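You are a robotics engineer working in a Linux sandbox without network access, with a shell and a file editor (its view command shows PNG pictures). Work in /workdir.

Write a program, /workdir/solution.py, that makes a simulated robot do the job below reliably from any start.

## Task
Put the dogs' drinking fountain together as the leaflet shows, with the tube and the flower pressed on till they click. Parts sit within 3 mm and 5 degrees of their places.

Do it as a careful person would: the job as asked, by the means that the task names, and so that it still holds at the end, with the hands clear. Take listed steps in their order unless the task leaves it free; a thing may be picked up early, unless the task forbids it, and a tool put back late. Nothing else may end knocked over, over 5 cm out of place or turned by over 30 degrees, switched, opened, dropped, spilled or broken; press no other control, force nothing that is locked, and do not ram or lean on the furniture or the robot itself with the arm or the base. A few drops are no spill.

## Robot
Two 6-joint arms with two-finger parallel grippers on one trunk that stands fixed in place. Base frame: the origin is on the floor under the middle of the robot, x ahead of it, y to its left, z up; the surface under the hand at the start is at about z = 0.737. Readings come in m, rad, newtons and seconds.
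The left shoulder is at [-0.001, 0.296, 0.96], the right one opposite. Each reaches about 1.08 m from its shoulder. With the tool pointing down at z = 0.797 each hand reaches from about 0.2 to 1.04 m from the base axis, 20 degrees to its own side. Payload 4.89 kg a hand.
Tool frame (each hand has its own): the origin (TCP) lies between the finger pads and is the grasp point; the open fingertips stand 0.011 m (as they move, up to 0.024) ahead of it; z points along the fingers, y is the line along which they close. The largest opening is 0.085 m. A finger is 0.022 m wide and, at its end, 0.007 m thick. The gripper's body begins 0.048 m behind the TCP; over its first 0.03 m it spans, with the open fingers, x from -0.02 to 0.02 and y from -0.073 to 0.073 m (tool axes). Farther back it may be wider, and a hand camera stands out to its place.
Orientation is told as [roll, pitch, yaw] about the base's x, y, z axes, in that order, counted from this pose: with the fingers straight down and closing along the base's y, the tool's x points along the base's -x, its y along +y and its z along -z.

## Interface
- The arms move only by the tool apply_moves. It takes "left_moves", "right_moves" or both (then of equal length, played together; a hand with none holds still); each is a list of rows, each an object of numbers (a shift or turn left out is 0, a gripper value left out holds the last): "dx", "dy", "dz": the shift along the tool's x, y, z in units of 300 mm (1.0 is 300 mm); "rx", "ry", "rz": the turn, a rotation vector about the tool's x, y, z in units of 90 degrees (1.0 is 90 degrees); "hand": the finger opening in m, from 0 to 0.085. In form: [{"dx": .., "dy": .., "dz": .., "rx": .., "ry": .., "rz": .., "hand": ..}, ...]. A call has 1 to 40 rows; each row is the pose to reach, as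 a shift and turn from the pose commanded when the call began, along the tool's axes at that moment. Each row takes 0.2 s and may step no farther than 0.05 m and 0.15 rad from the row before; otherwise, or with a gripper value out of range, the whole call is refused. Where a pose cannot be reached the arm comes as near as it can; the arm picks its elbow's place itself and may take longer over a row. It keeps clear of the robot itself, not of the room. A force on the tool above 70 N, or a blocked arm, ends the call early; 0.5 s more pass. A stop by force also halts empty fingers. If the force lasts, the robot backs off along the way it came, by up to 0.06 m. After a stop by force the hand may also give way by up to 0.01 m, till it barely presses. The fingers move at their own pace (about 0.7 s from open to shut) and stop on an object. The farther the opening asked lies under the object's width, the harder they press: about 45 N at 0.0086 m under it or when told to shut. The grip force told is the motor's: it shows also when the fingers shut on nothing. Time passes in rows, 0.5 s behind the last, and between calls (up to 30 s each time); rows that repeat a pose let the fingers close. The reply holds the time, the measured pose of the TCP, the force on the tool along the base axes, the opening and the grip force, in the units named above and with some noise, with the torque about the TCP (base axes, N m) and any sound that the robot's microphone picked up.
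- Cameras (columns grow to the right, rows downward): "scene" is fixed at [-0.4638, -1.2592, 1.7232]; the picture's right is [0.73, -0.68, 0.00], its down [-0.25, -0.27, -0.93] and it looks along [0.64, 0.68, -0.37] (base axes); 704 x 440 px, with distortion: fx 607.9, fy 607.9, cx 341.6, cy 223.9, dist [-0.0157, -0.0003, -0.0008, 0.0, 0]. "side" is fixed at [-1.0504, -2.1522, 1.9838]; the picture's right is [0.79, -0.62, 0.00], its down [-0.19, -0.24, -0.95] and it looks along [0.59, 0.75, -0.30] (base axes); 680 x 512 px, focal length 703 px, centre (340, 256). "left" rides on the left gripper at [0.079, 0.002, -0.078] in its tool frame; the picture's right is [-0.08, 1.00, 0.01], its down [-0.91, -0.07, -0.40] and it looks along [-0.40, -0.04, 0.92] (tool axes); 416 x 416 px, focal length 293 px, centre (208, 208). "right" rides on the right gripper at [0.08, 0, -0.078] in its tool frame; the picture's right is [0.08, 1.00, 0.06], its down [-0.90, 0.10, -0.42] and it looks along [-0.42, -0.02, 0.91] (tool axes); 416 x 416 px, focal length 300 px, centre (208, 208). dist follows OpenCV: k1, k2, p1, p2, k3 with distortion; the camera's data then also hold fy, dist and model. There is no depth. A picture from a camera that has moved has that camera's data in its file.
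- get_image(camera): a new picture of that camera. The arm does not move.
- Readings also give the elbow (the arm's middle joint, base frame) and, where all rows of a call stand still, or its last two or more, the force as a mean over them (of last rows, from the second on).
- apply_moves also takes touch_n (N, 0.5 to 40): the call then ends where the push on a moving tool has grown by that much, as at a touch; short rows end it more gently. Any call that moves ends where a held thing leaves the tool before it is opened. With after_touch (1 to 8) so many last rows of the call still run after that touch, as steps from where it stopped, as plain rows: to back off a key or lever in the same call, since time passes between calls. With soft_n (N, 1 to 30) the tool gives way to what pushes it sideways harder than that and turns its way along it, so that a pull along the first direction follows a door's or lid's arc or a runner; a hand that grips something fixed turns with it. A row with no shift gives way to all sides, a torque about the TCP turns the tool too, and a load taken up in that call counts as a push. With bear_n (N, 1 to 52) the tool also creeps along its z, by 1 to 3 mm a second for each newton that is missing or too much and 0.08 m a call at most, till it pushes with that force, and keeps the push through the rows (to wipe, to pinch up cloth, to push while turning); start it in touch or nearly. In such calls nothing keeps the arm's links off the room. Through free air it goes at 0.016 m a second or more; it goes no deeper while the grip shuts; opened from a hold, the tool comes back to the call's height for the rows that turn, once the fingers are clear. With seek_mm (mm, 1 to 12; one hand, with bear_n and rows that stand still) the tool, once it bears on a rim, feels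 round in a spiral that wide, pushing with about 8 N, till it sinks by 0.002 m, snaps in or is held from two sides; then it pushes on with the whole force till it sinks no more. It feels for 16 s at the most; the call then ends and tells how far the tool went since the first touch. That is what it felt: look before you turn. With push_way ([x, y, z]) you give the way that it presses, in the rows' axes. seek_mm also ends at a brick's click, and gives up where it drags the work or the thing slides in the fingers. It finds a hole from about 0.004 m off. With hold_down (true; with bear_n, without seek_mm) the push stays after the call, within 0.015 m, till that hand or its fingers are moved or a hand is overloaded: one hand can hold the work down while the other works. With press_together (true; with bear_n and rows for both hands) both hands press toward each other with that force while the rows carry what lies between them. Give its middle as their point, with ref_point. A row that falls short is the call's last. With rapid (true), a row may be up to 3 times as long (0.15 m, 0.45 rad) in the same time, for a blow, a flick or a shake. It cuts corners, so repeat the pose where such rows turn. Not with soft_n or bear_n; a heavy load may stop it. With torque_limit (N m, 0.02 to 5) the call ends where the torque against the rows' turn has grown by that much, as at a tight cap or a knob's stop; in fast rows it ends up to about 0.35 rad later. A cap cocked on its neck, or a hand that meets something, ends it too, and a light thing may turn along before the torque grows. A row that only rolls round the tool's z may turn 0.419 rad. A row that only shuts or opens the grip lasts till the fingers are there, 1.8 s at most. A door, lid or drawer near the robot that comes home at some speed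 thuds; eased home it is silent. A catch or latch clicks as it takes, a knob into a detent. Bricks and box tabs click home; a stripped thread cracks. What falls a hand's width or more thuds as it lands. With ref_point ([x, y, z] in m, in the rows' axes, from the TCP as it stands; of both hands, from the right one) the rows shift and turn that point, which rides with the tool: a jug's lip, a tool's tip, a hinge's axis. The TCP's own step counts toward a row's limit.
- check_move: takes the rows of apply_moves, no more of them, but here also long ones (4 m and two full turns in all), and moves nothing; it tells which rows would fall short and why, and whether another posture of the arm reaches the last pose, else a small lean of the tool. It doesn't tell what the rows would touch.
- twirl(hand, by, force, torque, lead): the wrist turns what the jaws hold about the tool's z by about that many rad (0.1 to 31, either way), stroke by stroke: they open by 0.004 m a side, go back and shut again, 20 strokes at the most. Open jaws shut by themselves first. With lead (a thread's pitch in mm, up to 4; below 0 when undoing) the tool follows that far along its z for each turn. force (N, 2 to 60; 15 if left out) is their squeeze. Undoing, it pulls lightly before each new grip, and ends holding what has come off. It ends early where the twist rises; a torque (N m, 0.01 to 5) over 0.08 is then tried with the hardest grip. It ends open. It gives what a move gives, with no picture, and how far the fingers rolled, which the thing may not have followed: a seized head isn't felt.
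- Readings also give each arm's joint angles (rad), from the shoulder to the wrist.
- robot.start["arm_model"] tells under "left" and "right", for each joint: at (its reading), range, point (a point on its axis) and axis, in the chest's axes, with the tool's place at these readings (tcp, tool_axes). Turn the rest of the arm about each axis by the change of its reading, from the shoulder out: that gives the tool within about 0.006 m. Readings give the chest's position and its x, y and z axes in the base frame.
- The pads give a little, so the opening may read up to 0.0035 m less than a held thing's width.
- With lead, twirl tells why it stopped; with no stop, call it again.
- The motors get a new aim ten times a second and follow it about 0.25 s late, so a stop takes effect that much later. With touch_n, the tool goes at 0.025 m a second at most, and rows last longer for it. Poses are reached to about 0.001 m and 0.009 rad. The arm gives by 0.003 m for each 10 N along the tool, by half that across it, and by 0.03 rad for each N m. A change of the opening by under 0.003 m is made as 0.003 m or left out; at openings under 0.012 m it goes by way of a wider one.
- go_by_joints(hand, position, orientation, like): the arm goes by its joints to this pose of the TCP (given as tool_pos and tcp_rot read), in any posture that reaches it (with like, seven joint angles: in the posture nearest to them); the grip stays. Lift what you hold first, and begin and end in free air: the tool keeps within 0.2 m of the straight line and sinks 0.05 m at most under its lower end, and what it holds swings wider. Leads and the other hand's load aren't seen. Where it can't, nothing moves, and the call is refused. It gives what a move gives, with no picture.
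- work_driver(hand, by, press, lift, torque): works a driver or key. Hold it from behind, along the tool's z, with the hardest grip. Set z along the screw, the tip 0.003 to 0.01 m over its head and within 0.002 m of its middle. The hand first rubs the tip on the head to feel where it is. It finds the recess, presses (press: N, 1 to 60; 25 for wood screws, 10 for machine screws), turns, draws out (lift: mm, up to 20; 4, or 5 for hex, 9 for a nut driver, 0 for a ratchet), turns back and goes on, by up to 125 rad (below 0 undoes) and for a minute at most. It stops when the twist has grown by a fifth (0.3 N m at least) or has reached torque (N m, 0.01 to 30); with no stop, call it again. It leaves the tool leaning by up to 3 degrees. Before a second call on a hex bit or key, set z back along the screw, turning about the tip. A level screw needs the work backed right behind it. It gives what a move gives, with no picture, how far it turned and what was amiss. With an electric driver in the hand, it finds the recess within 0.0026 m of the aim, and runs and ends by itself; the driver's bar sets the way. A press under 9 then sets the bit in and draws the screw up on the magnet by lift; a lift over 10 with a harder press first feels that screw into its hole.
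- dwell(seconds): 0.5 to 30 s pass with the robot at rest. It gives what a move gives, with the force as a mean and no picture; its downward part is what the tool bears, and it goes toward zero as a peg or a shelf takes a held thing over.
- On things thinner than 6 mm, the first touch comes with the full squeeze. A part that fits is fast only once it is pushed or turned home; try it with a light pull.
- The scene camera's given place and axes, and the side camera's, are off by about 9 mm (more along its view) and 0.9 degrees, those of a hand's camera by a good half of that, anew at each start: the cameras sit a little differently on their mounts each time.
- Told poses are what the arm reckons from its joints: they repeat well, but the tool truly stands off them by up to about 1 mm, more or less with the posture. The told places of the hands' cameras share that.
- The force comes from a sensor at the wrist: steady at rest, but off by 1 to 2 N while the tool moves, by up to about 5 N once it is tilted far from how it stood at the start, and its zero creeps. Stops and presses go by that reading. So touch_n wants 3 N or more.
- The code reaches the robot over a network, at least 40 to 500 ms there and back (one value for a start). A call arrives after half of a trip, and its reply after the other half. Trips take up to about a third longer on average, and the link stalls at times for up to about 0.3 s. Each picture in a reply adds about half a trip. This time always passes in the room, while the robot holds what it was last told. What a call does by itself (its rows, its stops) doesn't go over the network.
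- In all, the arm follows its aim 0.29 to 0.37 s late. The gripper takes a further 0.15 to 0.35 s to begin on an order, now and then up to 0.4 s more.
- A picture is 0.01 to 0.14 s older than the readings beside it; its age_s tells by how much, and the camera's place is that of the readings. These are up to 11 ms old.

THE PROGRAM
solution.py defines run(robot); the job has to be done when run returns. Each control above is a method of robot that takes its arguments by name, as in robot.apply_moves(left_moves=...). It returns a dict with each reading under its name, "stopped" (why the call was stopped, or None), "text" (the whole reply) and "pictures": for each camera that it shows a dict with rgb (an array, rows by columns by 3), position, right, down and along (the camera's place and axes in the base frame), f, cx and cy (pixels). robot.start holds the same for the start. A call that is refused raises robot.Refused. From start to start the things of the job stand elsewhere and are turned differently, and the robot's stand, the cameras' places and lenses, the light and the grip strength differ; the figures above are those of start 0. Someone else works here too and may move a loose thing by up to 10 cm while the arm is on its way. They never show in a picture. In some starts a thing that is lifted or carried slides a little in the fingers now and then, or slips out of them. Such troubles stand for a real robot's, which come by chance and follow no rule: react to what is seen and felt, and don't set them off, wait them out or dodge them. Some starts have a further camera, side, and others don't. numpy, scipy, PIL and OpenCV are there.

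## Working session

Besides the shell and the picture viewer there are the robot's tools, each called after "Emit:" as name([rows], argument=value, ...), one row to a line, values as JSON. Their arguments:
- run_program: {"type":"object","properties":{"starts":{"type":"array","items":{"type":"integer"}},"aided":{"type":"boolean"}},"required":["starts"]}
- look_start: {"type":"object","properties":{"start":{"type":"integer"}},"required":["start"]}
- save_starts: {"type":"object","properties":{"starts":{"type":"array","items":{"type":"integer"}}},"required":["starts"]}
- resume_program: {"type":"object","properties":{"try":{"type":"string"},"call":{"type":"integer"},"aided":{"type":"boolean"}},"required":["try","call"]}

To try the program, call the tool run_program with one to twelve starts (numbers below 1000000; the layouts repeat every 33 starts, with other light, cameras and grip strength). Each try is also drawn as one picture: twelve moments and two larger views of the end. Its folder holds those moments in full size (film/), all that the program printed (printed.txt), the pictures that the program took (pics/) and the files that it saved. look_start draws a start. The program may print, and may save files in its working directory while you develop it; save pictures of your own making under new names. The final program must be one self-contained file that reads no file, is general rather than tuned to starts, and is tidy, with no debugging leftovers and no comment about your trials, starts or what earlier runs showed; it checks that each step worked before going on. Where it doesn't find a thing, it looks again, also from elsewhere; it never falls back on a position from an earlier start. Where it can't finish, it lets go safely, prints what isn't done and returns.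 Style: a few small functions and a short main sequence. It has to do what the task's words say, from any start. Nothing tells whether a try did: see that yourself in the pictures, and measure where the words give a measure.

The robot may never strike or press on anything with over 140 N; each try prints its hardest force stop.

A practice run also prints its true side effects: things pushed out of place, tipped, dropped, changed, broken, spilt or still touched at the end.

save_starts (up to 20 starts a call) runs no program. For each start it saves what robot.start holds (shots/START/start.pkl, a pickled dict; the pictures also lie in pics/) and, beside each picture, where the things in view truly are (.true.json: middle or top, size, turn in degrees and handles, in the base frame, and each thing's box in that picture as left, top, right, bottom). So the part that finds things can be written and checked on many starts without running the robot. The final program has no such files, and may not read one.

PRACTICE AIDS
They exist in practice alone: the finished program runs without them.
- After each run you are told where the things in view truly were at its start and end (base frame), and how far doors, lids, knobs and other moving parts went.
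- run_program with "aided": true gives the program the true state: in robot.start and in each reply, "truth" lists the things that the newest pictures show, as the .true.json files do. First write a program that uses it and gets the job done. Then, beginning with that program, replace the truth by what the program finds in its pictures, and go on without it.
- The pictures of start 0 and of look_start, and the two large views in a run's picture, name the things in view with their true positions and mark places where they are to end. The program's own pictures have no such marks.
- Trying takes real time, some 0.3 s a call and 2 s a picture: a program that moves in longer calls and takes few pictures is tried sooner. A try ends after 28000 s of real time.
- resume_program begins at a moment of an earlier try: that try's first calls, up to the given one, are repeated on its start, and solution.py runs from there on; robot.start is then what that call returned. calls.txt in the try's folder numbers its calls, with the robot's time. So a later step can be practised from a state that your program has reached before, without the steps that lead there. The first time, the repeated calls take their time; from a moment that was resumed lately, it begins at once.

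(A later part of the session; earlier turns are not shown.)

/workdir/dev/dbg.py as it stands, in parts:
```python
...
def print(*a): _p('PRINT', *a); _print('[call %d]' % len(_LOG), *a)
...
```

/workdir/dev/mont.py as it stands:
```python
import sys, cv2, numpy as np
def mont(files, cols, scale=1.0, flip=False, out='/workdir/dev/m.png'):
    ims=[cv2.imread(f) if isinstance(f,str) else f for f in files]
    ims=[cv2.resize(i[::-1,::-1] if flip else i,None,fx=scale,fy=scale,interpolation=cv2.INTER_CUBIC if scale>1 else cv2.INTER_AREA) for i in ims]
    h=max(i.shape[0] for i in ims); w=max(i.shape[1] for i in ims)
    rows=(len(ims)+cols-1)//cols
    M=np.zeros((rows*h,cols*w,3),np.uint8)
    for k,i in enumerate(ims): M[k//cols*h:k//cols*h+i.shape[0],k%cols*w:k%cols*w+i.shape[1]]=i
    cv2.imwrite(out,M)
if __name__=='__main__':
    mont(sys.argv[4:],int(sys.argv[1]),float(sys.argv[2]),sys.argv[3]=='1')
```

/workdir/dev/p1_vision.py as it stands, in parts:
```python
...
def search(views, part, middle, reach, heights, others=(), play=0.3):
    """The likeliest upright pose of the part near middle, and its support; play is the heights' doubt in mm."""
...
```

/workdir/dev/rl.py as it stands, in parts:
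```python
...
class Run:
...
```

Emit:
run_program(starts=[226,227,228,229,230,231,203,204,205,216], aided=true)

```text
start 226: the program ran to its end; ended at 5009 s after 1172 calls; force stops 0; side effects: none; picture: runs/041_start226/film.png
truly, at the start (base frame, m): fountain basin middle [0.883, -0.118, 0.777], turned -107.0 degrees; fountain pump middle [0.792, 0.079, 0.767], turned -61.0 degrees; foam sleeve middle [0.807, 0.246, 0.757], turned 154.0 degrees; filter holder middle [0.912, 0.139, 0.759], turned 72.0 degrees; carbon cartridge middle [0.581, -0.32, 0.746], turned 25.0 degrees; drinking dish middle [0.839, -0.34, 0.761], turned -123.0 degrees; riser tube middle [0.86, -0.457, 0.786], turned -129.0 degrees; flower spout middle [0.633, -0.422, 0.751], turned 165.0 degrees; pump parts board middle [0.882, 0.16, 0.743], turned -90.0 degrees
truly, at the end (base frame, m): fountain basin middle [0.883, -0.118, 0.777], turned -107.0 degrees; fountain pump middle [0.883, -0.118, 0.765], turned -78.0 degrees; foam sleeve middle [0.882, -0.118, 0.764], turned 120.0 degrees; filter holder middle [0.912, 0.139, 0.759], turned 72.0 degrees; carbon cartridge middle [0.581, -0.32, 0.746], turned 25.0 degrees; drinking dish middle [0.839, -0.34, 0.761], turned -123.0 degrees; riser tube middle [0.686, -0.094, 0.744], turned 31.0 degrees; flower spout middle [0.633, -0.422, 0.751], turned 165.0 degrees; spout parts board middle [0.818, -0.363, 0.746], turned -94.0 degrees; pump parts board middle [0.882, 0.16, 0.743], turned -90.0 degrees
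truly, parts that move: pink ribbon drawer slides from 0 (shut) to 117 (open) mm: 0 at the start, 0 to 0 on the way, 0 at the end
[call 109] Trouble: forced drop
[call 141] Trouble: the right arm fell short; putting the riser tube back
[call 148] Trouble: the riser tube has to be taken anew
[call 377] Trouble: the riser tube is not where it was
[call 574] Trouble: the left arm fell short; putting the riser tube back
[call 581] Trouble: the riser tube has to be taken anew
[call 789] Trouble: the left arm fell short; putting the riser tube back
[call 796] Trouble: the riser tube has to be taken anew
[call 1170] Trouble: the riser tube is not where it was
[call 1172] Stopped: a step failed again and again
[call 1172] Not fitted: riser tube, filter holder, cartridge, drinking dish, flower

start 227: the program ran to its end; ended at 498 s after 243 calls; force stops 0; side effects: none; picture: runs/041_start227/film.png
truly, at the start (base frame, m): fountain basin middle [0.873, -0.276, 0.778], turned -106.0 degrees; fountain pump middle [0.819, -0.025, 0.768], turned 12.0 degrees; foam sleeve middle [0.923, 0.087, 0.758], turned 177.0 degrees; filter holder middle [0.947, -0.052, 0.76], turned -108.0 degrees; carbon cartridge middle [0.726, -0.569, 0.755], turned -10.0 degrees; drinking dish middle [0.855, -0.535, 0.762], turned -83.0 degrees; riser tube middle [0.888, -0.645, 0.787], turned -146.0 degrees; flower spout middle [0.637, -0.415, 0.752], turned -61.0 degrees; pump parts board middle [0.932, -0.003, 0.744], turned -128.0 degrees; spout parts board middle [0.84, -0.539, 0.747], turned -115.0 degrees
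truly, at the end (base frame, m): fountain basin middle [0.873, -0.276, 0.778], turned -106.0 degrees; fountain pump middle [0.874, -0.276, 0.766], turned -1.0 degrees; foam sleeve middle [0.873, -0.277, 0.765], turned 118.0 degrees; filter holder middle [0.874, -0.276, 0.799], turned -113.0 degrees; carbon cartridge middle [0.874, -0.276, 0.798], turned 22.0 degrees; drinking dish middle [0.874, -0.276, 0.827], turned -67.0 degrees; riser tube middle [0.874, -0.276, 0.817], turned -103.0 degrees; flower spout middle [0.874, -0.276, 0.862], turned -30.0 degrees
[call 109] Trouble: forced drop
[call 243] The fountain is complete.

start 228: the program ran to its end; ended at 611 s after 278 calls; force stops 0; side effects: none; picture: runs/041_start228/film.png
truly, at the start (base frame, m): fountain basin middle [0.751, -0.06, 0.787], turned -12.0 degrees; fountain pump middle [0.746, 0.127, 0.777], turned 107.0 degrees; foam sleeve middle [0.759, 0.287, 0.767], turned 36.0 degrees; filter holder middle [0.818, -0.282, 0.769], turned -148.0 degrees; carbon cartridge middle [0.713, -0.423, 0.764], turned 142.0 degrees; drinking dish middle [0.852, 0.196, 0.771], turned -110.0 degrees; riser tube middle [0.858, -0.386, 0.796], turned -41.0 degrees; flower spout middle [0.495, -0.232, 0.761], turned -42.0 degrees; spout parts board middle [0.791, -0.326, 0.756], turned -82.0 degrees; pump parts board middle [0.821, 0.202, 0.753], turned -94.0 degrees
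truly, at the end (base frame, m): fountain basin middle [0.751, -0.06, 0.787], turned -12.0 degrees; fountain pump middle [0.751, -0.06, 0.775], turned 78.0 degrees; foam sleeve middle [0.751, -0.06, 0.774], turned 54.0 degrees; filter holder middle [0.751, -0.06, 0.808], turned -133.0 degrees; carbon cartridge middle [0.751, -0.06, 0.807], turned 172.0 degrees; drinking dish middle [0.751, -0.061, 0.836], turned -129.0 degrees; riser tube middle [0.751, -0.06, 0.827], turned -38.0 degrees; flower spout middle [0.751, -0.06, 0.872], turned -32.0 degrees
[call 73] Trouble: the fingers missed the foam sleeve
[call 131] Trouble: forced drop
[call 218] Trouble: the drinking dish is not where it was
[call 278] The fountain is complete.

start 229: the program ran to its end; ended at 979 s after 255 calls; force stops 0; side effects: none; picture: runs/041_start229/film.png
truly, at the start (base frame, m): fountain basin middle [0.822, -0.019, 0.786], turned -105.0 degrees; fountain pump middle [0.826, 0.18, 0.776], turned 71.0 degrees; foam sleeve middle [0.837, 0.323, 0.766], turned 115.0 degrees; filter holder middle [0.9, -0.236, 0.768], turned 157.0 degrees; carbon cartridge middle [0.671, -0.312, 0.755], turned 90.0 degrees; drinking dish middle [0.939, 0.24, 0.77], turned 39.0 degrees; riser tube middle [0.963, -0.316, 0.795], turned -156.0 degrees; flower spout middle [0.671, -0.229, 0.76], turned -10.0 degrees
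truly, at the end (base frame, m): fountain basin middle [0.822, -0.019, 0.786], turned -105.0 degrees; fountain pump middle [0.822, -0.019, 0.774], turned 56.0 degrees; foam sleeve middle [0.822, -0.019, 0.773], turned 100.0 degrees; filter holder middle [0.9, -0.236, 0.768], turned 157.0 degrees; carbon cartridge middle [0.671, -0.312, 0.755], turned 90.0 degrees; drinking dish middle [0.939, 0.24, 0.77], turned 39.0 degrees; riser tube middle [0.925, -0.236, 0.766], turned -163.0 degrees; flower spout middle [0.671, -0.229, 0.76], turned -10.0 degrees; spout parts board middle [0.884, -0.252, 0.755], turned -75.0 degrees; fountain leaflet middle [1.179, 0.057, 0.879], turned -89.0 degrees
[call 91] Trouble: forced drop
[call 109] Trouble: the riser tube cannot be reached
[call 127] Trouble: the riser tube cannot be reached
[call 145] Trouble: the riser tube cannot be reached
[call 163] Trouble: the riser tube cannot be reached
[call 181] Trouble: the riser tube cannot be reached
[call 199] Trouble: the riser tube cannot be reached
[call 217] Trouble: the riser tube cannot be reached
[call 235] Trouble: the riser tube cannot be reached
[call 253] Trouble: the riser tube cannot be reached
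[call 255] Stopped: a step failed again and again
[call 255] Not fitted: riser tube, filter holder, cartridge, drinking dish, flower

start 230: the program ran to its end; ended at 2796 s after 657 calls; force stops 0; side effects: none; picture: runs/041_start230/film.png
truly, at the start (base frame, m): fountain basin middle [0.876, -0.296, 0.779], turned -23.0 degrees; fountain pump middle [0.874, -0.013, 0.769], turned 64.0 degrees; foam sleeve middle [0.846, -0.104, 0.759], turned 4.0 degrees; filter holder middle [0.969, -0.083, 0.761], turned -38.0 degrees; carbon cartridge middle [0.529, -0.468, 0.748], turned -110.0 degrees; drinking dish middle [0.793, -0.554, 0.763], turned 101.0 degrees; riser tube middle [0.834, -0.678, 0.788], turned -104.0 degrees; flower spout middle [0.675, -0.51, 0.761], turned 33.0 degrees; spout parts board middle [0.77, -0.57, 0.748], turned -96.0 degrees
truly, at the end (base frame, m): fountain basin middle [0.876, -0.296, 0.779], turned -23.0 degrees; fountain pump middle [0.876, -0.296, 0.767], turned 64.0 degrees; foam sleeve middle [0.876, -0.296, 0.766], turned -12.0 degrees; filter holder middle [0.969, -0.083, 0.761], turned -38.0 degrees; carbon cartridge middle [0.529, -0.468, 0.748], turned -110.0 degrees; drinking dish middle [0.793, -0.554, 0.763], turned 101.0 degrees; riser tube middle [0.911, -0.385, 0.746], turned -75.0 degrees; flower spout middle [0.675, -0.51, 0.761], turned 33.0 degrees; fountain leaflet middle [1.129, -0.362, 0.871], turned -109.0 degrees; spout parts board middle [0.77, -0.57, 0.748], turned -96.0 degrees; pump parts board middle [0.945, -0.052, 0.745], turned -104.0 degrees
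truly, parts that move: pink ribbon drawer slides from 0 (shut) to 117 (open) mm: 0 at the start, 0 to 0 on the way, 0 at the end
[call 93] Trouble: forced drop
[call 392] Trouble: the fingers missed the riser tube
[call 395] Trouble: the right arm fell short
[call 396] Trouble: the right arm fell short
[call 397] Trouble: the right arm fell short
[call 398] Trouble: the right arm fell short
[call 399] Trouble: the right arm fell short
[call 653] Trouble: the fingers missed the riser tube
[call 656] Trouble: the right arm fell short
[call 657] Trouble: the right arm fell short
[call 657] Stopped: a step failed again and again
[call 657] Not fitted: riser tube, filter holder, cartridge, drinking dish, flower

start 231: the program ran to its end; ended at 438 s after 231 calls; force stops 0; side effects: none; picture: runs/041_start231/film.png
truly, at the start (base frame, m): fountain basin middle [0.839, -0.239, 0.776], turned -98.0 degrees; fountain pump middle [0.817, 0.03, 0.766], turned -174.0 degrees; foam sleeve middle [0.842, 0.139, 0.756], turned 84.0 degrees; filter holder middle [0.937, 0.063, 0.758], turned -175.0 degrees; carbon cartridge middle [0.694, -0.533, 0.753], turned 73.0 degrees; drinking dish middle [0.832, -0.474, 0.76], turned -107.0 degrees; riser tube middle [0.841, -0.6, 0.785], turned -127.0 degrees; flower spout middle [0.618, -0.371, 0.75], turned 145.0 degrees; spout parts board middle [0.784, -0.487, 0.745], turned -108.0 degrees
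truly, at the end (base frame, m): fountain basin middle [0.84, -0.239, 0.776], turned -98.0 degrees; fountain pump middle [0.84, -0.239, 0.764], turned 156.0 degrees; foam sleeve middle [0.84, -0.24, 0.763], turned 45.0 degrees; filter holder middle [0.84, -0.239, 0.797], turned 157.0 degrees; carbon cartridge middle [0.84, -0.24, 0.796], turned 89.0 degrees; drinking dish middle [0.841, -0.239, 0.825], turned -92.0 degrees; riser tube middle [0.84, -0.239, 0.816], turned -123.0 degrees; flower spout middle [0.84, -0.239, 0.861], turned 150.0 degrees
[call 109] Trouble: forced drop
[call 231] The fountain is complete.

start 203: the program ran to its end; ended at 607 s after 304 calls; force stops 0; side effects: none; picture: runs/041_start203/film.png
truly, at the start (base frame, m): fountain basin middle [0.794, -0.212, 0.78], turned 149.0 degrees; fountain pump middle [0.829, 0.062, 0.77], turned 18.0 degrees; foam sleeve middle [0.866, 0.122, 0.76], turned 34.0 degrees; filter holder middle [0.875, -0.468, 0.762], turned -88.0 degrees; carbon cartridge middle [0.746, -0.533, 0.757], turned 141.0 degrees; drinking dish middle [0.95, 0.01, 0.764], turned -64.0 degrees; riser tube middle [0.898, -0.573, 0.789], turned 50.0 degrees; flower spout middle [0.679, -0.39, 0.754], turned 38.0 degrees; pump parts board middle [0.925, 0.036, 0.746], turned -106.0 degrees; spout parts board middle [0.83, -0.486, 0.749], turned -103.0 degrees
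truly, at the end (base frame, m): fountain basin middle [0.714, -0.155, 0.78], turned 149.0 degrees; fountain pump middle [0.714, -0.155, 0.768], turned -27.0 degrees; foam sleeve middle [0.714, -0.156, 0.767], turned 58.0 degrees; filter holder middle [0.714, -0.154, 0.801], turned -57.0 degrees; carbon cartridge middle [0.713, -0.155, 0.8], turned 166.0 degrees; drinking dish middle [0.714, -0.155, 0.829], turned -61.0 degrees; riser tube middle [0.714, -0.155, 0.819], turned 74.0 degrees; flower spout middle [0.714, -0.155, 0.864], turned 30.0 degrees
truly, parts that move: pink gift box right inner wall turns from 90 (shut) to 0 (open) degrees: 0 at the start, 0 to 0 on the way, 0 at the end; pink gift box right front ear turns from 90 (shut) to 0 (open) degrees: -0 at the start, -0 to -0 on the way, -0 at the end
[call 25] Trouble: the basin did not stay in sight
[call 94] Trouble: the foam sleeve has slipped; putting the foam sleeve back
[call 101] Trouble: the foam sleeve has to be taken anew
[call 155] Trouble: forced drop
[call 304] The fountain is complete.

start 204: the program ran to its end; ended at 821 s after 337 calls; force stops 0; side effects: none; picture: runs/041_start204/film.png
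truly, at the start (base frame, m): fountain basin middle [0.832, 0.179, 0.773], turned 103.0 degrees; fountain pump middle [0.67, 0.389, 0.763], turned -118.0 degrees; foam sleeve middle [0.653, 0.462, 0.753], turned -130.0 degrees; filter holder middle [0.84, -0.077, 0.755], turned -136.0 degrees; carbon cartridge middle [0.762, -0.184, 0.75], turned -141.0 degrees; drinking dish middle [0.788, 0.401, 0.757], turned 113.0 degrees; riser tube middle [0.91, -0.193, 0.782], turned -89.0 degrees; flower spout middle [0.595, -0.197, 0.747], turned -14.0 degrees; pump parts board middle [0.758, 0.409, 0.739], turned -71.0 degrees; spout parts board middle [0.835, -0.111, 0.742], turned -95.0 degrees
truly, at the end (base frame, m): fountain basin middle [0.833, 0.179, 0.773], turned 103.0 degrees; fountain pump middle [0.833, 0.178, 0.761], turned -117.0 degrees; foam sleeve middle [0.834, 0.179, 0.76], turned -158.0 degrees; filter holder middle [0.833, 0.178, 0.794], turned -128.0 degrees; carbon cartridge middle [0.832, 0.178, 0.793], turned -156.0 degrees; drinking dish middle [0.833, 0.178, 0.822], turned 85.0 degrees; riser tube middle [0.833, 0.178, 0.812], turned -160.0 degrees; flower spout middle [0.833, 0.178, 0.857], turned 31.0 degrees
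[call 101] Trouble: forced drop
[call 167] Trouble: stopped in row 6 (left hand): the held thing left the tool; the commanded pose is now the measured one
[call 256] Trouble: stopped in row 9 (left hand): the held thing left the tool; the commanded pose is now the measured one
[call 337] The fountain is complete.

start 205: the program ran to its end; ended at 1479 s after 476 calls; force stops 0; side effects: none; picture: runs/041_start205/film.png
truly, at the start (base frame, m): fountain basin middle [0.873, -0.036, 0.773], turned -100.0 degrees; fountain pump middle [0.798, 0.13, 0.763], turned -2.0 degrees; foam sleeve middle [0.799, 0.252, 0.753], turned 120.0 degrees; filter holder middle [0.922, 0.201, 0.755], turned 41.0 degrees; carbon cartridge middle [0.837, -0.365, 0.75], turned -89.0 degrees; drinking dish middle [0.951, -0.248, 0.757], turned -30.0 degrees; riser tube middle [0.973, -0.369, 0.782], turned 95.0 degrees; flower spout middle [0.613, -0.265, 0.747], turned -135.0 degrees; pump parts board middle [0.88, 0.192, 0.739], turned -90.0 degrees
truly, at the end (base frame, m): fountain basin middle [0.873, -0.036, 0.773], turned -100.0 degrees; fountain pump middle [0.874, -0.036, 0.761], turned -3.0 degrees; foam sleeve middle [0.874, -0.037, 0.76], turned 119.0 degrees; filter holder middle [0.874, -0.036, 0.794], turned 26.0 degrees; carbon cartridge middle [0.873, -0.035, 0.793], turned -73.0 degrees; drinking dish middle [0.874, -0.036, 0.822], turned -8.0 degrees; riser tube middle [0.874, -0.036, 0.812], turned -148.0 degrees; flower spout middle [0.874, -0.036, 0.857], turned -150.0 degrees
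truly, parts that move: pink gift box right front ear turns from 90 (shut) to 0 (open) degrees: -0 at the start, -0 to -0 on the way, -0 at the end; pink gift box front wall turns from 90 (shut) to 0 (open) degrees: 0 at the start, 0 to 0 on the way, 0 at the end
[call 46] Trouble: the pump is not where it was
[call 123] Trouble: forced drop
[call 476] The fountain is complete.

start 216: the program ran to its end; ended at 629 s after 251 calls; force stops 0; side effects: none; picture: runs/041_start216/film.png
truly, at the start (base frame, m): fountain basin middle [0.762, -0.07, 0.775], turned -77.0 degrees; fountain pump middle [0.731, 0.193, 0.765], turned 80.0 degrees; foam sleeve middle [0.792, 0.271, 0.755], turned -33.0 degrees; filter holder middle [0.805, -0.287, 0.757], turned 8.0 degrees; carbon cartridge middle [0.693, -0.38, 0.752], turned -169.0 degrees; drinking dish middle [0.869, 0.171, 0.759], turned 54.0 degrees; riser tube middle [0.818, -0.435, 0.784], turned -17.0 degrees; flower spout middle [0.56, -0.29, 0.749], turned 175.0 degrees; pump parts board middle [0.827, 0.169, 0.741], turned -119.0 degrees; spout parts board middle [0.763, -0.326, 0.744], turned -93.0 degrees
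truly, at the end (base frame, m): fountain basin middle [0.762, -0.07, 0.775], turned -77.0 degrees; fountain pump middle [0.762, -0.07, 0.763], turned 49.0 degrees; foam sleeve middle [0.762, -0.071, 0.762], turned -48.0 degrees; filter holder middle [0.762, -0.07, 0.796], turned 25.0 degrees; carbon cartridge middle [0.762, -0.07, 0.795], turned -143.0 degrees; drinking dish middle [0.762, -0.07, 0.824], turned 26.0 degrees; riser tube middle [0.762, -0.07, 0.814], turned 37.0 degrees; flower spout middle [0.762, -0.07, 0.86], turned 150.0 degrees
[call 94] Trouble: forced drop
[call 251] The fountain is complete.
```

```bash
cd /workdir/runs; show(){ awk -v a=$2 -v b=$3 '{ if (match($0,/[#@][0-9]+/)) n=substr($0,RSTART+1,RLENGTH-1)+0; if (n>=a && n<=b) print }' $1/log.txt | cut -c1-210; }; show 041_start226 109 166 | grep -v "cross<\|on_seat"; echo; grep "choose_route.*riser\|PRINT" 041_start226/log.txt
```

```text
#109 222s r move<carry [ 870.4 -317.   912.5] [ 0.   0.  -2.7] F [-0.2 -0.9  0.4] gap 25.2 0N   heard: thud
PRINT Trouble: forced drop
#110 223s r set_gap<let_go<free_hands [ 870.4 -317.   912.6] [ 0.   0.  -2.2] F [-0.6 -0.8  0.4] gap 37.2 0N  
#111 224s r move<let_go [ 870.4 -317.   952.5] [ 0.   0.  -2.2] F [-0.4 -0.5  0.2] gap 37.2 0N  
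#112 228s r move<cross [ 821.1 -155.9 1050.8] [ 0.2  4.7 11.5] F [-0.6 -0.6  0.5] gap 84.8 0N  
   @113 match sight_fountain fountain 0.76 [ 883.5 -118.3  737.1] tilt 0.0 err [ 0.5 -0.3  0.1] ttilt 0
#114 232s r move<cross [ 764.6 -234.9  961.7] [  0.2 -15.  -47.3] F [-0.3 -1.   0.3] gap 84.8 0N  
#116 235s r move<cross [ 842.8 -337.6  996.6] [ 0.3 10.1 -2.2] F [-0.5 -0.1  0.1] gap 84.8 0N  
#118 238s r move<cross [ 785.4 -423.8  961.6] [  0.2 -14.9  42.5] F [ 0.2 -0.8  0.2] gap 84.8 0N  
   @119 search guesses riser tube 0.42 [ 869.  -345.6  745.1] tilt 0.0 err [ 2.  -1.6 -9.9] ttilt 0
#120 244s r move<cross [ 849.6 -334.2  870.8] [  0.1 -15.1 -64.2] F [-0.7 -0.4  0.4] gap 84.8 0N  
#122 245s r move<cross [ 849.9 -334.5  926.9] [  0.1 -15.1 -64.1] F [-0.8 -0.8 -0.5] gap 84.8 0N  
#123 249s r move<cross [ 887.  -358.6  871.1] [ 0.  10.2 -4.3] F [-0.1 -0.6  0.8] gap 84.8 0N  
#125 250s r move<cross [ 887.  -358.9  926.7] [ 0.  10.2 -4.4] F [-0.4 -0.9 -0.1] gap 84.8 0N  
#126 254s r move<cross [ 868.6 -367.3  870.5] [  0.1 -14.8  55.7] F [ 0.1 -0.4  0.5] gap 84.8 0N  
   @127 search relocate riser tube 0.47 [ 867.5 -346.1  745.1] tilt 0.0 err [ 0.5 -2.1 -9.9] ttilt 0
   @127 hunt relocate riser tube 0.47 [ 867.6 -346.1  754.1] tilt 0.1 err [ 0.5 -2.1 -0.9] ttilt 0
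   @127 choose_route bring riser tube direct cost 27 right lean 0 gap 33 goal tilt 0
#128 285s r move<cross [ 868.2 -367.5  926.5] [  0.1 -14.8  55.7] F [ 0.5 -0.3 -0.1] gap 84.8 0N  
#129 289s r move<cross [ 867.8 -346.3  912.1] [0.  0.1 0.1] F [-0.1 -0.1  0.4] gap 33.6 0N  
   @130 match sight riser tube 0.54 [ 871.9 -345.6  745.1] tilt 0.0 err [ 4.9 -1.6 -9.9] ttilt 0
   @130 match sight riser tube 0.54 [ 871.9 -345.6  745.1] tilt 0.0 err [ 4.9 -1.6 -9.9] ttilt 0
#131 293s r feel<close_in<pick [ 871.5 -346.   870. ] [0.  0.1 0.1] F [-0.4 -0.6  0.6] gap 33.6 0N {'touch_n': 5} 
   @132 match sight riser tube 0.53 [ 873.  -345.8  745.1] tilt 0.0 err [ 6.  -1.8 -9.9] ttilt 0
   @132 match sight riser tube 0.58 [ 871.9 -345.8  745.1] tilt 0.0 err [ 4.9 -1.8 -9.9] ttilt 0
#133 297s r feel<close_in<pick [ 872.1 -345.7  823.7] [0.  0.1 0.1] F [-0.5 -0.6  0.4] gap 33.6 0N {'touch_n': 5} 
   @134 match sight riser tube 0.42 [ 868.  -346.   745.1] tilt 0.0 err [ 1.  -2.  -9.9] ttilt 0
   @134 match sight riser tube 0.54 [ 871.8 -345.7  745.1] tilt 0.0 err [ 4.8 -1.7 -9.9] ttilt 0
#135 299s r feel<close_in<pick [ 872.4 -345.9  811.6] [0.  0.1 0.6] F [-0.7 -0.4  0.2] gap 33.6 0N {'touch_n': 5} 
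#136 300s r set_gap<pick<bring [ 872.4 -345.9  811.6] [0.  0.1 0.6] F [-0.6 -0.3  0.5] gap 14.4 43N  
   @137 match pick riser tube 0.25 [ 872.8 -348.7  745.1] tilt 0.0 err [ 5.8 -3.7 -9.9] ttilt 0
#138 303s r move<carry [ 871.7 -345.9  913.5] [0.  0.1 0.6] F [ 0.  -0.4 -0.2] gap 14.4 43N  
#139 306s r move<carry [ 881.5 -115.8  913.9] [ 0.2  0.  15.5] F [-0.2 -0.8 -0.1] gap 14.4 42N  
   @140 match check_grip riser tube 0.43 [ 914.6 -109.7  842.1] tilt 14.6 err [ 27.6   3.6 -16.2] ttilt 0
   @140 match check_grip riser tube 0.25 [ 882.6 -118.4  847. ] tilt 0.2 err [  5.6  -2.6 -10. ] ttilt 0
   @140 check_grip line_up SLID col 0.86 [ 914.6 -109.7  842.1] tilt 14.6 err [ 27.6   3.6 -16.2] ttilt 0
   @140 match sight_fountain fountain 0.75 [ 883.6 -119.4  737.1] tilt 0.0 err [ 0.6 -1.4  0.1] ttilt 0
   @140 refine sight_seat pump [ 883.6 -119.4  743.1] tilt 0.0 err [ 0.6 -1.4  0.1] ttilt 0
#141 308s r move<line_up [ 874.8 -118.4  918.2] [ 0.2  7.1 15.5] F [-0.1 -0.5  0.5] gap 14.4 43N   right hand out of reach, approached as far as the arm can: row 2 (row 2: joint 3 at its end (1 is at the should
PRINT Trouble: the right arm fell short; putting the riser tube back
#142 309s r move<carry [ 874.9 -118.5  918.6] [ 0.3  7.  15.5] F [ 0.  -0.6  0.3] gap 14.4 43N  
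#143 311s r move<carry [ 871.3 -346.2  914.1] [0.  0.1 0.5] F [0.4 0.1 0.2] gap 14.4 43N  
   @144 match check_grip riser tube 0.44 [ 904.8 -348.6  843.5] tilt 14.8 err [ 27.4  -3.5 -14.8] ttilt 0
   @144 match check_grip riser tube 0.15 [ 871.8 -348.9  847.6] tilt 0.1 err [ 4.9 -3.9 -9.4] ttilt 0
   @144 check_grip set_down SLID col 0.83 [ 904.8 -348.6  843.5] tilt 14.8 err [ 27.4  -3.5 -14.8] ttilt 0
#145 313s r move<set_down [ 858.  -346.5  862.8] [ 0.3 15.   0.6] F [-0.3  0.3  0.2] gap 14.4 42N  
#146 317s r feel<set_down<bring [ 858.1 -346.7  832.4] [ 0.3 14.9  0.6] F [-0.5 -0.1  0.7] gap 14.4 42N {'touch_n': 4} TOUCH
#147 318s r set_gap<let_go<set_down [ 858.1 -346.7  832.4] [ 0.3 14.9  0.6] F [-0.6 -0.1  0.5] gap 26.0 0N  
#148 320s r move<let_go [ 858.4 -346.9  926.4] [ 0.4 15.   0.6] F [-0.7 -0.4 -0.2] gap 26.0 0N  
PRINT Trouble: the riser tube has to be taken anew
#149 323s r move<cross [ 821.5 -154.5 1050.5] [ 0.1  5.  10.9] F [-0.7 -0.9  0. ] gap 85.2 0N  
   @150 match sight_fountain fountain 0.75 [ 883.6 -118.4  737.1] tilt 0.0 err [ 0.6 -0.4  0.1] ttilt 0
#151 327s r move<cross [ 771.2 -260.6  961.2] [  0.  -15.2 -49.5] F [-0.9 -0.7  0.2] gap 85.2 0N  
#153 330s r move<cross [ 845.8 -367.1  996.7] [ 0.   9.8 -4.5] F [-0.2  0.3 -0.1] gap 85.2 0N  
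#155 333s r move<cross [ 784.4 -450.5  961.6] [  0.  -14.9  40.4] F [ 0.7 -0.2 -0.1] gap 85.2 0N  
   @156 search guesses riser tube 0.22 [1081.3 -364.6  745.1] tilt 0.0 err [189.3 -23.6  14.1] ttilt 105
   @156 hunt guesses riser tube 0.52 [ 853.8 -347.9  782.7] tilt 105.1 err [ 0.9 -0.8  0. ] ttilt 105
#157 368s r move<cross [ 873.5 -330.7  857.3] [  0.  -14.9 -63.8] F [-0.9 -0.7  0.1] gap 85.2 0N  
#159 370s r move<cross [ 872.9 -330.1  927. ] [  0.1 -14.9 -63.7] F [-0.6 -0.4  0.3] gap 85.2 0N  
#160 373s r move<cross [ 911.1 -355.1  857.9] [ 0.  10.1 -3.9] F [-0.3  0.1  0.6] gap 85.2 0N  
#162 375s r move<cross [ 900.9 -356.   926.6] [ 0. 10. -4.] F [-0.3 -0.2 -0.1] gap 85.2 0N  
#163 378s r move<cross [ 891.8 -363.9  857.6] [  0.  -14.9  56.1] F [0.4 0.1 0.4] gap 85.2 0N  
   @164 search relocate riser tube 0.07 [ 883.  -344.7  745.1] tilt 0.0 err [-9.  -3.7 14.1] ttilt 105
   @164 hunt relocate riser tube 0.56 [ 853.5 -348.7  782.2] tilt 105.1 err [ 0.6 -1.6 -0.4] ttilt 105
   @164 choose_route bring riser tube relay cost 188 right lean 105 gap 23 goal tilt 55
#165 405s r move<cross [ 891.7 -364.   926.5] [  0.  -14.9  56.1] F [ 0.  -0.3 -0.1] gap 85.2 0N  
#166 408s r move<cross [ 908.5 -338.3  888.3] [-0.7  0.2  8.7] F [ 0.  -1.3  0.2] gap 22.8 0N  

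   @98 choose_route bring riser tube direct cost 27 right lean 0 gap 33 goal tilt 0
PRINT Trouble: forced drop
   @127 choose_route bring riser tube direct cost 27 right lean 0 gap 33 goal tilt 0
PRINT Trouble: the right arm fell short; putting the riser tube back
PRINT Trouble: the riser tube has to be taken anew
   @164 choose_route bring riser tube relay cost 188 right lean 105 gap 23 goal tilt 55
   @356 choose_route bring riser tube relay cost 242 right lean 60 gap 23 goal tilt 0
   @375 choose_route bring riser tube direct cost 22 right lean 0 gap 33 goal tilt 0
PRINT Trouble: the riser tube is not where it was
   @561 choose_route bring riser tube relay cost 170 left lean -90 gap 23 goal tilt 55
PRINT Trouble: the left arm fell short; putting the riser tube back
PRINT Trouble: the riser tube has to be taken anew
   @778 choose_route bring riser tube relay cost 196 left lean -90 gap 23 goal tilt 55
PRINT Trouble: the left arm fell short; putting the riser tube back
PRINT Trouble: the riser tube has to be taken anew
   @972 choose_route bring riser tube relay cost 207 left lean 75 gap 23 goal tilt 55
   @1150 choose_route bring riser tube relay cost 253 right lean -60 gap 23 goal tilt 0
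   @1168 choose_route bring riser tube direct cost 42 right lean 0 gap 33 goal tilt 0
PRINT Trouble: the riser tube is not where it was
PRINT Stopped: a step failed again and again
PRINT Not fitted: riser tube, filter holder, cartridge, drinking dish, flower
```

```bash
cd /workdir/runs; show(){ awk -v a=$2 -v b=$3 '{ if (match($0,/[#@][0-9]+/)) n=substr($0,RSTART+1,RLENGTH-1)+0; if (n>=a && n<=b) print }' $1/log.txt | cut -c1-230; }; show 041_start229 91 109 | grep -v "cross<\|on_seat"; echo; show 041_start230 93 135 | grep "hunt"; echo; show 041_start230 380 401 | grep -v "on_seat"
```

```text
#91 169s r move<carry [ 949.2 -289.7  921.9] [ 0.1 -5.1  1. ] F [ 0.1 -0.4  0.5] gap 25.2 0N   heard: thud
PRINT Trouble: forced drop
#92 171s r set_gap<let_go<free_hands [ 949.2 -289.7  921.9] [ 0.1 -5.1  1. ] F [ 0.4 -0.5  0.3] gap 37.2 0N  
#93 172s r move<let_go [ 949.5 -289.8  961.7] [ 0.1 -5.2  1. ] F [-0.2 -0.3 -0.2] gap 37.2 0N  
#94 176s r move<cross [ 769.3  -67.8 1055.5] [-0.2  5.  18.7] F [-0.4 -0.5  0.1] gap 85.3 0N  
   @95 match sight_fountain fountain 0.78 [822.4 -19.3 747.4] tilt 0.0 err [ 0.4 -0.3  1.4] ttilt 0
#96 179s r move<cross [ 842.9 -217.1  968.9] [  0.  -14.8 -45.2] F [-0.1  0.5  1. ] gap 85.3 0N  
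#98 182s r move<cross [ 883.8 -314.7  994.1] [ 0.   0.1 -0.1] F [-0.1  0.   0.1] gap 85.3 0N  
#100 185s r move<cross [ 877.6 -398.5  968.6] [  0.1 -14.8  44.6] F [0.3 0.3 0.7] gap 85.3 0N  
   @101 search guesses riser tube 0.26 [ 827.4 -243.3  755.4] tilt 0.0 err [-97.6  -7.3  30.4] ttilt 90
   @101 hunt guesses riser tube 0.59 [ 937.8 -276.1  766.6] tilt 90.1 err [ 0.8 -0.9  0.5] ttilt 90
#102 219s r move<cross [ 907.1 -232.6  847.9] [ -0.1 -14.9 -56.6] F [ 0.1 -0.6  0.8] gap 85.3 0N  
#104 221s r move<cross [ 907.7 -232.8  937. ] [  0.  -14.9 -56.6] F [ 0.  -0.1  0.3] gap 85.3 0N  
#105 224s r move<cross [ 934.5 -250.2  849.3] [-0.1  0.   3. ] F [-0.1 -0.4  0.6] gap 85.3 0N  
#107 226s r move<cross [ 931.3 -251.3  937.9] [-0.1 -0.1  3. ] F [-0.3 -0.7  0. ] gap 85.3 0N  
#108 230s r move<cross [ 931.6 -255.2  848.4] [  0.2 -14.9  63.4] F [-0.1 -0.3  0.9] gap 85.3 0N  
   @109 search relocate riser tube -0.01 [ 900.5 -237.   747.4] tilt 0.0 err [-24.5  -1.   22.4] ttilt 90
   @109 hunt relocate riser tube 0.65 [ 937.5 -276.6  767.4] tilt 90.3 err [ 0.6 -1.4  1.2] ttilt 90
PRINT Trouble: the riser tube cannot be reached

   @103 hunt guesses riser tube 0.56 [ 872.  -395.8  743.9] tilt 89.7 err [ 0.6 -0.3 -1.9] ttilt 90
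   @111 hunt relocate riser tube 0.45 [ 870.8 -396.3  747.5] tilt 87.3 err [-0.5 -1.4  3.4] ttilt 90
   @120 hunt relocate riser tube 0.41 [ 652.9 -432.6  735.5] tilt 89.8 err [-217.3  -51.7  -10.4] ttilt 90
   @129 hunt relocate riser tube 0.35 [1020.7 -529.5  822.5] tilt 149.1 err [  89.9 -137.2   41.4] ttilt 90

#380 1456s l move<cross [827.   17.  928.4] [  0.2   5.  -19.1] F [ 0.3 -0.4 -0.8] gap 85.3 0N  
#381 1459s l move<cross [807.    0.5 839.8] [  0.  -15.1  40.5] F [ 1.1 -0.9  0.6] gap 85.3 0N  
   @382 search relocate riser tube 0.02 [807.8  18.3 738. ] tilt 0.0 err [-103.2  403.3   33. ] ttilt 90
   @382 hunt relocate riser tube 0.36 [833.2   7.1 733.8] tilt 44.9 err [-80.3 421.   16.9] ttilt 90
   @382 choose_route bring riser tube relay cost 292 right lean -105 gap 23 goal tilt 55
#383 1484s l move<cross [807.    0.4 928.1] [  0.  -15.   40.5] F [ 0.8 -1.3  0.2] gap 85.3 0N  
#384 1488s l move<cross [ 314.8  196.1 1040.2] [  0.2   0.  -17.8] F [ 0.6 -0.8 -0.2] gap 85.3 0N  
#385 1494s r move<cross [ 911.3 -479.3  838.6] [ -46.3   13.2 -176.7] F [ 2.2 -0.7 -0.2] gap 22.7 0N  
   @386 match sight riser tube 0.44 [ 872.8 -397.4  747.4] tilt 87.4 err [ 1.6 -2.6  3.2] ttilt 90
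   @386 match sight riser tube 0.45 [ 872.8 -397.4  747.4] tilt 87.5 err [ 1.6 -2.7  3.1] ttilt 90
#387 1497s r feel<close_in<pick [ 917.9 -450.1  810.8] [ -46.2   13.2 -176.7] F [ 2.5 -0.7 -0.1] gap 22.7 0N {'touch_n': 5} 
   @388 match sight riser tube 0.45 [ 874.8 -400.6  747.2] tilt 87.6 err [ 3.6 -5.9  2.9] ttilt 90
   @388 match sight riser tube 0.50 [ 873.9 -400.9  746.9] tilt 87.8 err [ 2.8 -6.3  2.5] ttilt 90
#389 1501s r feel<close_in<pick [ 924.4 -420.3  778.8] [ -46.    12.7 -177.2] F [ 1.5 -1.3 -0.2] gap 22.7 0N {'touch_n': 5} 
   @390 match sight riser tube 0.44 [ 875.  -401.   746.8] tilt 87.9 err [ 3.8 -6.6  2.3] ttilt 90
   @390 match sight riser tube 0.50 [ 874.  -400.4  746.5] tilt 88.2 err [ 2.9 -6.1  1.8] ttilt 90
#391 1504s r feel<close_in<pick [ 927.  -408.6  769.1] [ -46.5   12.4 -177.8] F [2.4 0.4 0.2] gap 22.7 0N {'touch_n': 5} TOUCH
#392 1504s r move<close_in [ 926.2 -409.8  769.2] [ -46.5   12.4 -177.8] F [ 2.1 -0.1 -0.4] gap 22.7 0N  
PRINT Trouble: the fingers missed the riser tube
#393 1506s r set_gap<let_go<free_hands [ 926.4 -409.8  769.8] [ -46.5   12.5 -177.8] F [2.3 0.2 1.5] gap 35.1 0N  
#394 1508s r move<let_go [ 926.3 -410.   927.9] [ -46.4   12.4 -177.8] F [ 2.  -0.8 -1. ] gap 34.8 0N  
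#395 1511s r move<cross [ 898.9 -376.2  956.8] [ -39.4   26.7 -138.2] F [ 1.7  0.1 -0.1] gap 85.3 0N   right hand out of reach, approached as far as the arm can: row 7 (row 7: joint 3 at its end (1 is at the shoulder); short by 0.
PRINT Trouble: the right arm fell short
#396 1513s r move<cross [ 880.5 -368.2  963. ] [ -35.4   29.2 -126.8] F [ 1.5 -0.1  0.3] gap 85.3 0N   right hand out of reach, approached as far as the arm can: row 3 (row 3: joint 3 at its end (1 is at the shoulder); short by 0.
PRINT Trouble: the right arm fell short
#397 1514s r move<cross [ 864.9 -360.   970.5] [ -30.7   31.3 -114.2] F [ 2.  -0.1 -0.8] gap 85.3 0N   right hand out of reach, approached as far as the arm can: row 3 (row 3: joint 3 at its end (1 is at the shoulder); short by 0.
PRINT Trouble: the right arm fell short
#398 1516s r move<cross [ 848.  -347.9  980.9] [-24.3  32.5 -98. ] F [1.3 0.7 0.6] gap 85.3 0N   right hand out of reach, approached as far as the arm can: row 4 (row 4: joint 3 at its end (1 is at the shoulder); short by 0.008 m 
PRINT Trouble: the right arm fell short
#399 1518s r move<cross [ 830.4 -331.7  995.3] [-14.3  31.5 -73.2] F [ 0.8  0.1 -0.4] gap 85.3 0N   right hand out of reach, approached as far as the arm can: row 5 (row 5: joint 3 at its end (1 is at the shoulder); short by 0.008
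PRINT Trouble: the right arm fell short
#400 1521s r move<cross [ 817.4 -273.  1049.9] [-0.1 10.2 -0.4] F [ 0.4 -0.5  0.3] gap 85.3 0N  
   @401 match sight_fountain fountain 0.78 [ 876.2 -296.2  738. ] tilt 0.0 err [ 0.2 -0.2 -1. ] ttilt 0
```

```bash
cd /workdir/runs; show(){ awk -v a=$2 -v b=$3 '{ if (match($0,/[#@][0-9]+/)) n=substr($0,RSTART+1,RLENGTH-1)+0; if (n>=a && n<=b) print }' $1/log.txt | cut -c1-200; }; show 041_start226 357 378 | grep -v "cross<\|on_seat"; echo; show 041_start226 570 580 | grep -v "cross<\|on_seat"; echo;  show 041_start226 786 790 | grep -v "cross<\|on_seat"; echo; show 041_start226 1158 1170 | grep -v "cross<\|on_seat"; echo; grep "hunt relocate" 041_start226/log.txt | python3 -c "
import sys,re
for l in sys.stdin:
    e=[float(x) for x in re.search(r'err \[(.*?)\]',l)[1].split()]; s=float(l.split()[5])
    if max(map(abs,e))<20 or s>.39: print(l.strip())"
```

```text
#357 1248s l move<cross [772.5  24.7 927.6] [ -0.1 -15.1  41.8] F [1.  0.1 0.9] gap 85.2 0N  
#358 1252s l move<cross [ 344.9  234.2 1041.1] [ -0.2   0.1 -10.1] F [1.  1.  1.1] gap 85.2 0N  
#359 1257s r move<cross [ 705.4 -236.8  855.1] [ -0.7  28.9 -91.9] F [0.3 0.1 1.2] gap 22.8 0N  
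   @360 match sight riser tube 0.27 [ 706.8 -114.4  741.2] tilt 88.9 err [ 0.7 -0.3 -2. ] ttilt 90
   @360 match sight riser tube 0.27 [ 706.9 -114.3  741.2] tilt 88.9 err [ 0.8 -0.3 -2. ] ttilt 90
#361 1260s r feel<close_in<pick [ 705.5 -214.2  817.9] [ -0.6  28.9 -91.9] F [0.  0.4 0.7] gap 22.8 0N {'touch_n': 5} 
   @362 match sight riser tube 0.32 [ 705.8 -115.3  741.2] tilt 88.9 err [-0.3 -1.3 -2. ] ttilt 90
   @362 match sight riser tube 0.28 [ 706.9 -115.2  741.2] tilt 88.9 err [ 0.8 -1.2 -2. ] ttilt 90
#363 1264s r feel<close_in<pick [ 705.2 -193.2  777.9] [ -0.6  28.9 -91.8] F [0.2 0.  0.4] gap 22.8 0N {'touch_n': 5} 
   @364 match sight riser tube 0.24 [ 703.9 -114.3  741.2] tilt 88.9 err [-2.1 -0.2 -2. ] ttilt 90
   @364 match sight riser tube 0.27 [ 705.9 -115.2  741.2] tilt 88.9 err [-0.2 -1.2 -2. ] ttilt 90
#365 1267s r feel<close_in<pick [ 705.1 -185.3  763.3] [ -0.6  28.9 -91.9] F [-0.1 -0.7  1.1] gap 22.8 0N {'touch_n': 5} TOUCH
#366 1268s r move<close_in [ 705.1 -185.4  764.2] [ -0.6  28.9 -91.9] F [ 0.  -0.3  0.7] gap 22.8 0N  
#367 1269s r set_gap<pick<bring [ 705.2 -185.4  764.2] [ -0.6  28.9 -91.9] F [ 0.1 -0.2  0.7] gap 14.8 43N  
   @368 match pick riser tube 0.27 [ 704.4 -113.5  741.2] tilt 88.8 err [-2.2  0.6 -2. ] ttilt 90
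#369 1272s r move<carry [ 704.7 -185.4  877.5] [ -0.6  28.9 -91.9] F [-0.1 -0.1  0. ] gap 14.8 42N  
#370 1276s r move<carry [ 676.1 -121.4  918.9] [ -1.6 -60.   16.1] F [-1.3 -0.8 -0.2] gap 14.8 43N  
   @371 match check_grip riser tube 0.51 [ 709.9 -114.8  850.7] tilt 15.1 err [5.4 0.1 2.2] ttilt 2
   @371 match check_grip riser tube 0.24 [ 697.7 -118.8  846.5] tilt 0.0 err [ 3.7 -1.8 -0.5] ttilt 2
   @371 check_grip set_down SLID col 0.70 [ 709.9 -114.8  850.7] tilt 15.1 err [5.4 0.1 2.2] ttilt 2
#372 1279s r move<set_down [ 683.  -121.8  851.8] [  0.7 -44.8  14.6] F [-0.3 -0.7  0.5] gap 14.8 43N  
#373 1282s r feel<set_down<bring [ 683.6 -121.7  812.2] [  0.7 -44.8  14.6] F [-0.6 -0.4  0.9] gap 14.8 43N {'touch_n': 4} TOUCH
#374 1284s r set_gap<let_go<set_down [ 683.5 -121.7  812.3] [  0.7 -44.8  14.6] F [-0.8 -0.5  0.6] gap 26.4 0N  
#375 1286s r move<let_go [ 683.1 -121.8  927. ] [  0.7 -44.8  14.6] F [-0.9 -0.2  0.1] gap 26.4 0N  
   @375 choose_route bring riser tube direct cost 22 right lean 0 gap 33 goal tilt 0
#376 1291s r move<cross [ 697.8 -118.6  903.9] [ 0.   0.  15.1] F [-0.8 -0.1  1. ] gap 33.6 0N  
   @377 match sight riser tube 0.27 [ 691.7 -108.3  737.1] tilt 0.0 err [-26.3 -14.3  34.1] ttilt 90
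PRINT Trouble: the riser tube is not where it was
#378 1292s r set_gap<let_go<free_hands [ 697.8 -118.5  903.8] [ 0.   0.  15.1] F [-0.8  0.   0.9] gap 45.6 0N  

#570 2233s l feel<close_in<pick [732.9 -85.  765.2] [   0.6   -0.2 -153.2] F [0. 0. 2.] gap 23.2 0N {'touch_n': 5} 
#571 2235s l set_gap<pick<bring [732.9 -85.  765.3] [   0.6   -0.2 -153.2] F [ 0.  -0.1  2. ] gap 14.8 42N  
   @572 match pick riser tube 0.40 [ 682.1 -110.6  744.7] tilt 89.7 err [0.5 1.2 0.9] ttilt 90
#573 2237s l move<carry [733.1 -85.4 875.6] [   0.2   -0.3 -153.2] F [0.5 0.  0.9] gap 14.8 43N  
#574 2240s l move<carry [705.6 -91.8 883.6] [-21.3  -0.3 -97.3] F [0.6 0.9 1.3] gap 14.8 43N   left hand out of reach, approached as far as the arm can: row 9 (row 9: joint 3 at its end (1 is at the s
PRINT Trouble: the left arm fell short; putting the riser tube back
#575 2241s l move<carry [705.8 -91.9 883.8] [-21.2  -0.3 -97.4] F [0.5 1.1 1.3] gap 14.8 43N  
#576 2244s l move<carry [732.9 -85.2 874.8] [   0.5   -0.1 -153. ] F [0.4 0.2 2.1] gap 14.8 43N  
   @577 match check_grip riser tube 0.45 [ 680.8 -111.5  853.6] tilt 89.9 err [ 0.2  0.4 -0.4] ttilt 90
   @577 match check_grip riser tube 0.45 [ 681.6 -111.1  854.6] tilt 89.6 err [0.9 0.9 0.9] ttilt 90
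   @577 check_grip set_down SAME col 0.61 [ 681.6 -111.1  854.6] tilt 89.6 err [0.9 0.9 0.9] ttilt 90
#578 2246s l move<set_down [732.6 -85.4 805.7] [   0.5   -0.1 -153. ] F [ 0.7 -0.1  1. ] gap 14.8 43N  
#579 2250s l feel<set_down<bring [732.8 -85.9 764.8] [   0.5   -0.2 -152.9] F [0.3 0.5 2.4] gap 14.4 43N {'touch_n': 4} TOUCH
#580 2252s l set_gap<let_go<set_down [732.8 -85.9 764.8] [   0.5   -0.2 -153.5] F [0.2 0.5 1.6] gap 26.4 0N  

#786 3287s l set_gap<pick<bring [732.  -84.8 763.9] [  -0.1   -0.3 -153.1] F [ 1.  -0.5  1.4] gap 14.8 43N  
   @787 match pick riser tube 0.37 [ 679.5 -110.2  744. ] tilt 90.1 err [ 0.1  0.3 -0. ] ttilt 90
#788 3290s l move<carry [731.8 -84.7 875.1] [  -0.1   -0.3 -153.1] F [ 1.4 -0.4  1. ] gap 14.8 42N  
#789 3292s l move<carry [705.7 -91.6 882.7] [-20.9  -0.2 -99.6] F [1.9 0.5 0.7] gap 14.8 42N   left hand out of reach, approached as far as the arm can: row 9 (row 9: joint 3 at its end (1 is at the s
PRINT Trouble: the left arm fell short; putting the riser tube back
#790 3294s l move<carry [705.8 -91.7 882.9] [-20.9  -0.2 -99.6] F [1.8 0.4 0.8] gap 14.8 42N  

   @1158 match sight riser tube 0.38 [702.2 -10.2 744.9] tilt 91.1 err [ 3.2 -0.3  0.1] ttilt 90
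   @1158 match sight riser tube 0.44 [699.2 -10.1 745. ] tilt 91.0 err [ 0.2 -0.3  0.3] ttilt 90
#1159 4983s r feel<close_in<pick [629.8 -10.6 763.2] [  0.  -31.2   0.5] F [-2.6 -0.1  4.1] gap 23.2 0N {'touch_n': 5} 
#1160 4985s r set_gap<pick<bring [629.9 -10.8 763.4] [  0.  -31.3   0.4] F [-0.3  0.2  3.5] gap 14.8 43N  
   @1161 match pick riser tube 0.40 [699.3 -11.  745.1] tilt 90.3 err [ 0.3 -1.2  0.9] ttilt 90
#1162 4987s r move<carry [629.5 -10.8 872.4] [  0.  -31.2   0.4] F [-1.  -0.3  0.5] gap 14.8 43N  
#1163 4991s r move<carry [ 709.2 -135.   916.4] [  0.5  59.  -59.5] F [-0.5  0.1  0.5] gap 14.8 43N  
   @1164 match check_grip riser tube 0.70 [685.5 -96.3 843.1] tilt 18.8 err [-7.9 10.2 -5.1] ttilt 1
   @1164 match check_grip riser tube 0.40 [ 698.8 -118.8  846.9] tilt 0.1 err [-1.2 -0.8  0.9] ttilt 1
   @1164 check_grip set_down SLID col 0.87 [685.5 -96.3 843.1] tilt 18.8 err [-7.9 10.2 -5.1] ttilt 1
#1165 4993s r move<set_down [ 709.1 -134.3  860.8] [  0.3  40.  -59.8] F [-0.5  0.4  0.3] gap 14.8 42N  
#1166 4997s r feel<set_down<bring [ 708.3 -134.2  817.4] [  0.3  40.  -59.8] F [-0.6  0.8  1.1] gap 14.8 43N {'touch_n': 4} 
#1167 4999s r set_gap<let_go<set_down [ 708.2 -134.2  817.5] [  0.3  40.  -59.8] F [-0.5  0.8  1.3] gap 27.2 0N  
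#1168 5001s r move<let_go [ 708.2 -134.5  927. ] [  0.3  39.9 -59.8] F [-0.3  0.8  0.4] gap 27.2 0N  
   @1168 choose_route bring riser tube direct cost 42 right lean 0 gap 33 goal tilt 0
#1169 5006s r move<cross [ 698.2 -118.2  903.3] [  0.    0.  -29.8] F [-0.6  0.2  0.7] gap 33.2 0N  
   @1170 match sight riser tube 0.14 [ 691.2 -107.3  737.1] tilt 0.0 err [  5.2 -13.3  34.1] ttilt 90
PRINT Trouble: the riser tube is not where it was

@127 hunt relocate riser tube 0.47 [ 867.6 -346.1  754.1] tilt 0.1 err [ 0.5 -2.1 -0.9] ttilt 0
@164 hunt relocate riser tube 0.56 [ 853.5 -348.7  782.2] tilt 105.1 err [ 0.6 -1.6 -0.4] ttilt 105
@197 hunt relocate riser tube 0.45 [ 707.8 -116.4  741.2] tilt 88.9 err [ 1.6 -2.4 -2. ] ttilt 90
@206 hunt relocate riser tube 0.37 [ 708.7 -115.7  740.6] tilt 89.5 err [ 2.3 -1.7 -3. ] ttilt 90
@395 hunt relocate riser tube 0.43 [ 682.8 -113.7  737.2] tilt 83.6 err [ 1.2 -1.3 -2.2] ttilt 90
@450 hunt relocate riser tube 0.40 [1098.5   46.2  742. ] tilt 28.9 err [400.  137.2  33.9] ttilt 90
@468 hunt relocate riser tube 0.42 [1132.9   40.8  804.9] tilt 151.4 err [395.5 137.7  24.9] ttilt 90
@561 hunt relocate riser tube 0.43 [ 682.6 -113.6  744.2] tilt 90.2 err [ 1.1 -1.   0.1] ttilt 90
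@598 hunt relocate riser tube 0.42 [ 681.4 -112.2  744. ] tilt 90.1 err [ 0.9 -0.6 -0.1] ttilt 90
@685 hunt relocate riser tube 0.41 [1098.3   46.   742. ] tilt 28.1 err [400.5 136.3  34.1] ttilt 90
@813 hunt relocate riser tube 0.43 [ 679.7 -111.2  734.9] tilt 87.7 err [ 0.6 -0.3 -7.4] ttilt 90
@1009 hunt relocate riser tube 0.45 [700.2 -10.2 744.9] tilt 91.0 err [ 1.2 -0.3  0.2] ttilt 90
```

```bash
cd /workdir/dev; cat > t5.py <<'EOF'
from rl import *
r=Run('041_start226')
mont([np.ascontiguousarray(r.log[n-1][2]['pictures'][r.log[n-1][1]['camera']]['rgb'][:,:,::-1]) for n in (124,140,194,360,371,1164)]+[np.ascontiguousarray(x[2]['pictures'][x[1]['camera']]['rgb'][:,:,::-1]) for x in (lambda q:[q.log[n-1] for n in (111,386,390)])(Run('041_start230'))],3)
EOF
python t5.py
```

```text
(no output)
```

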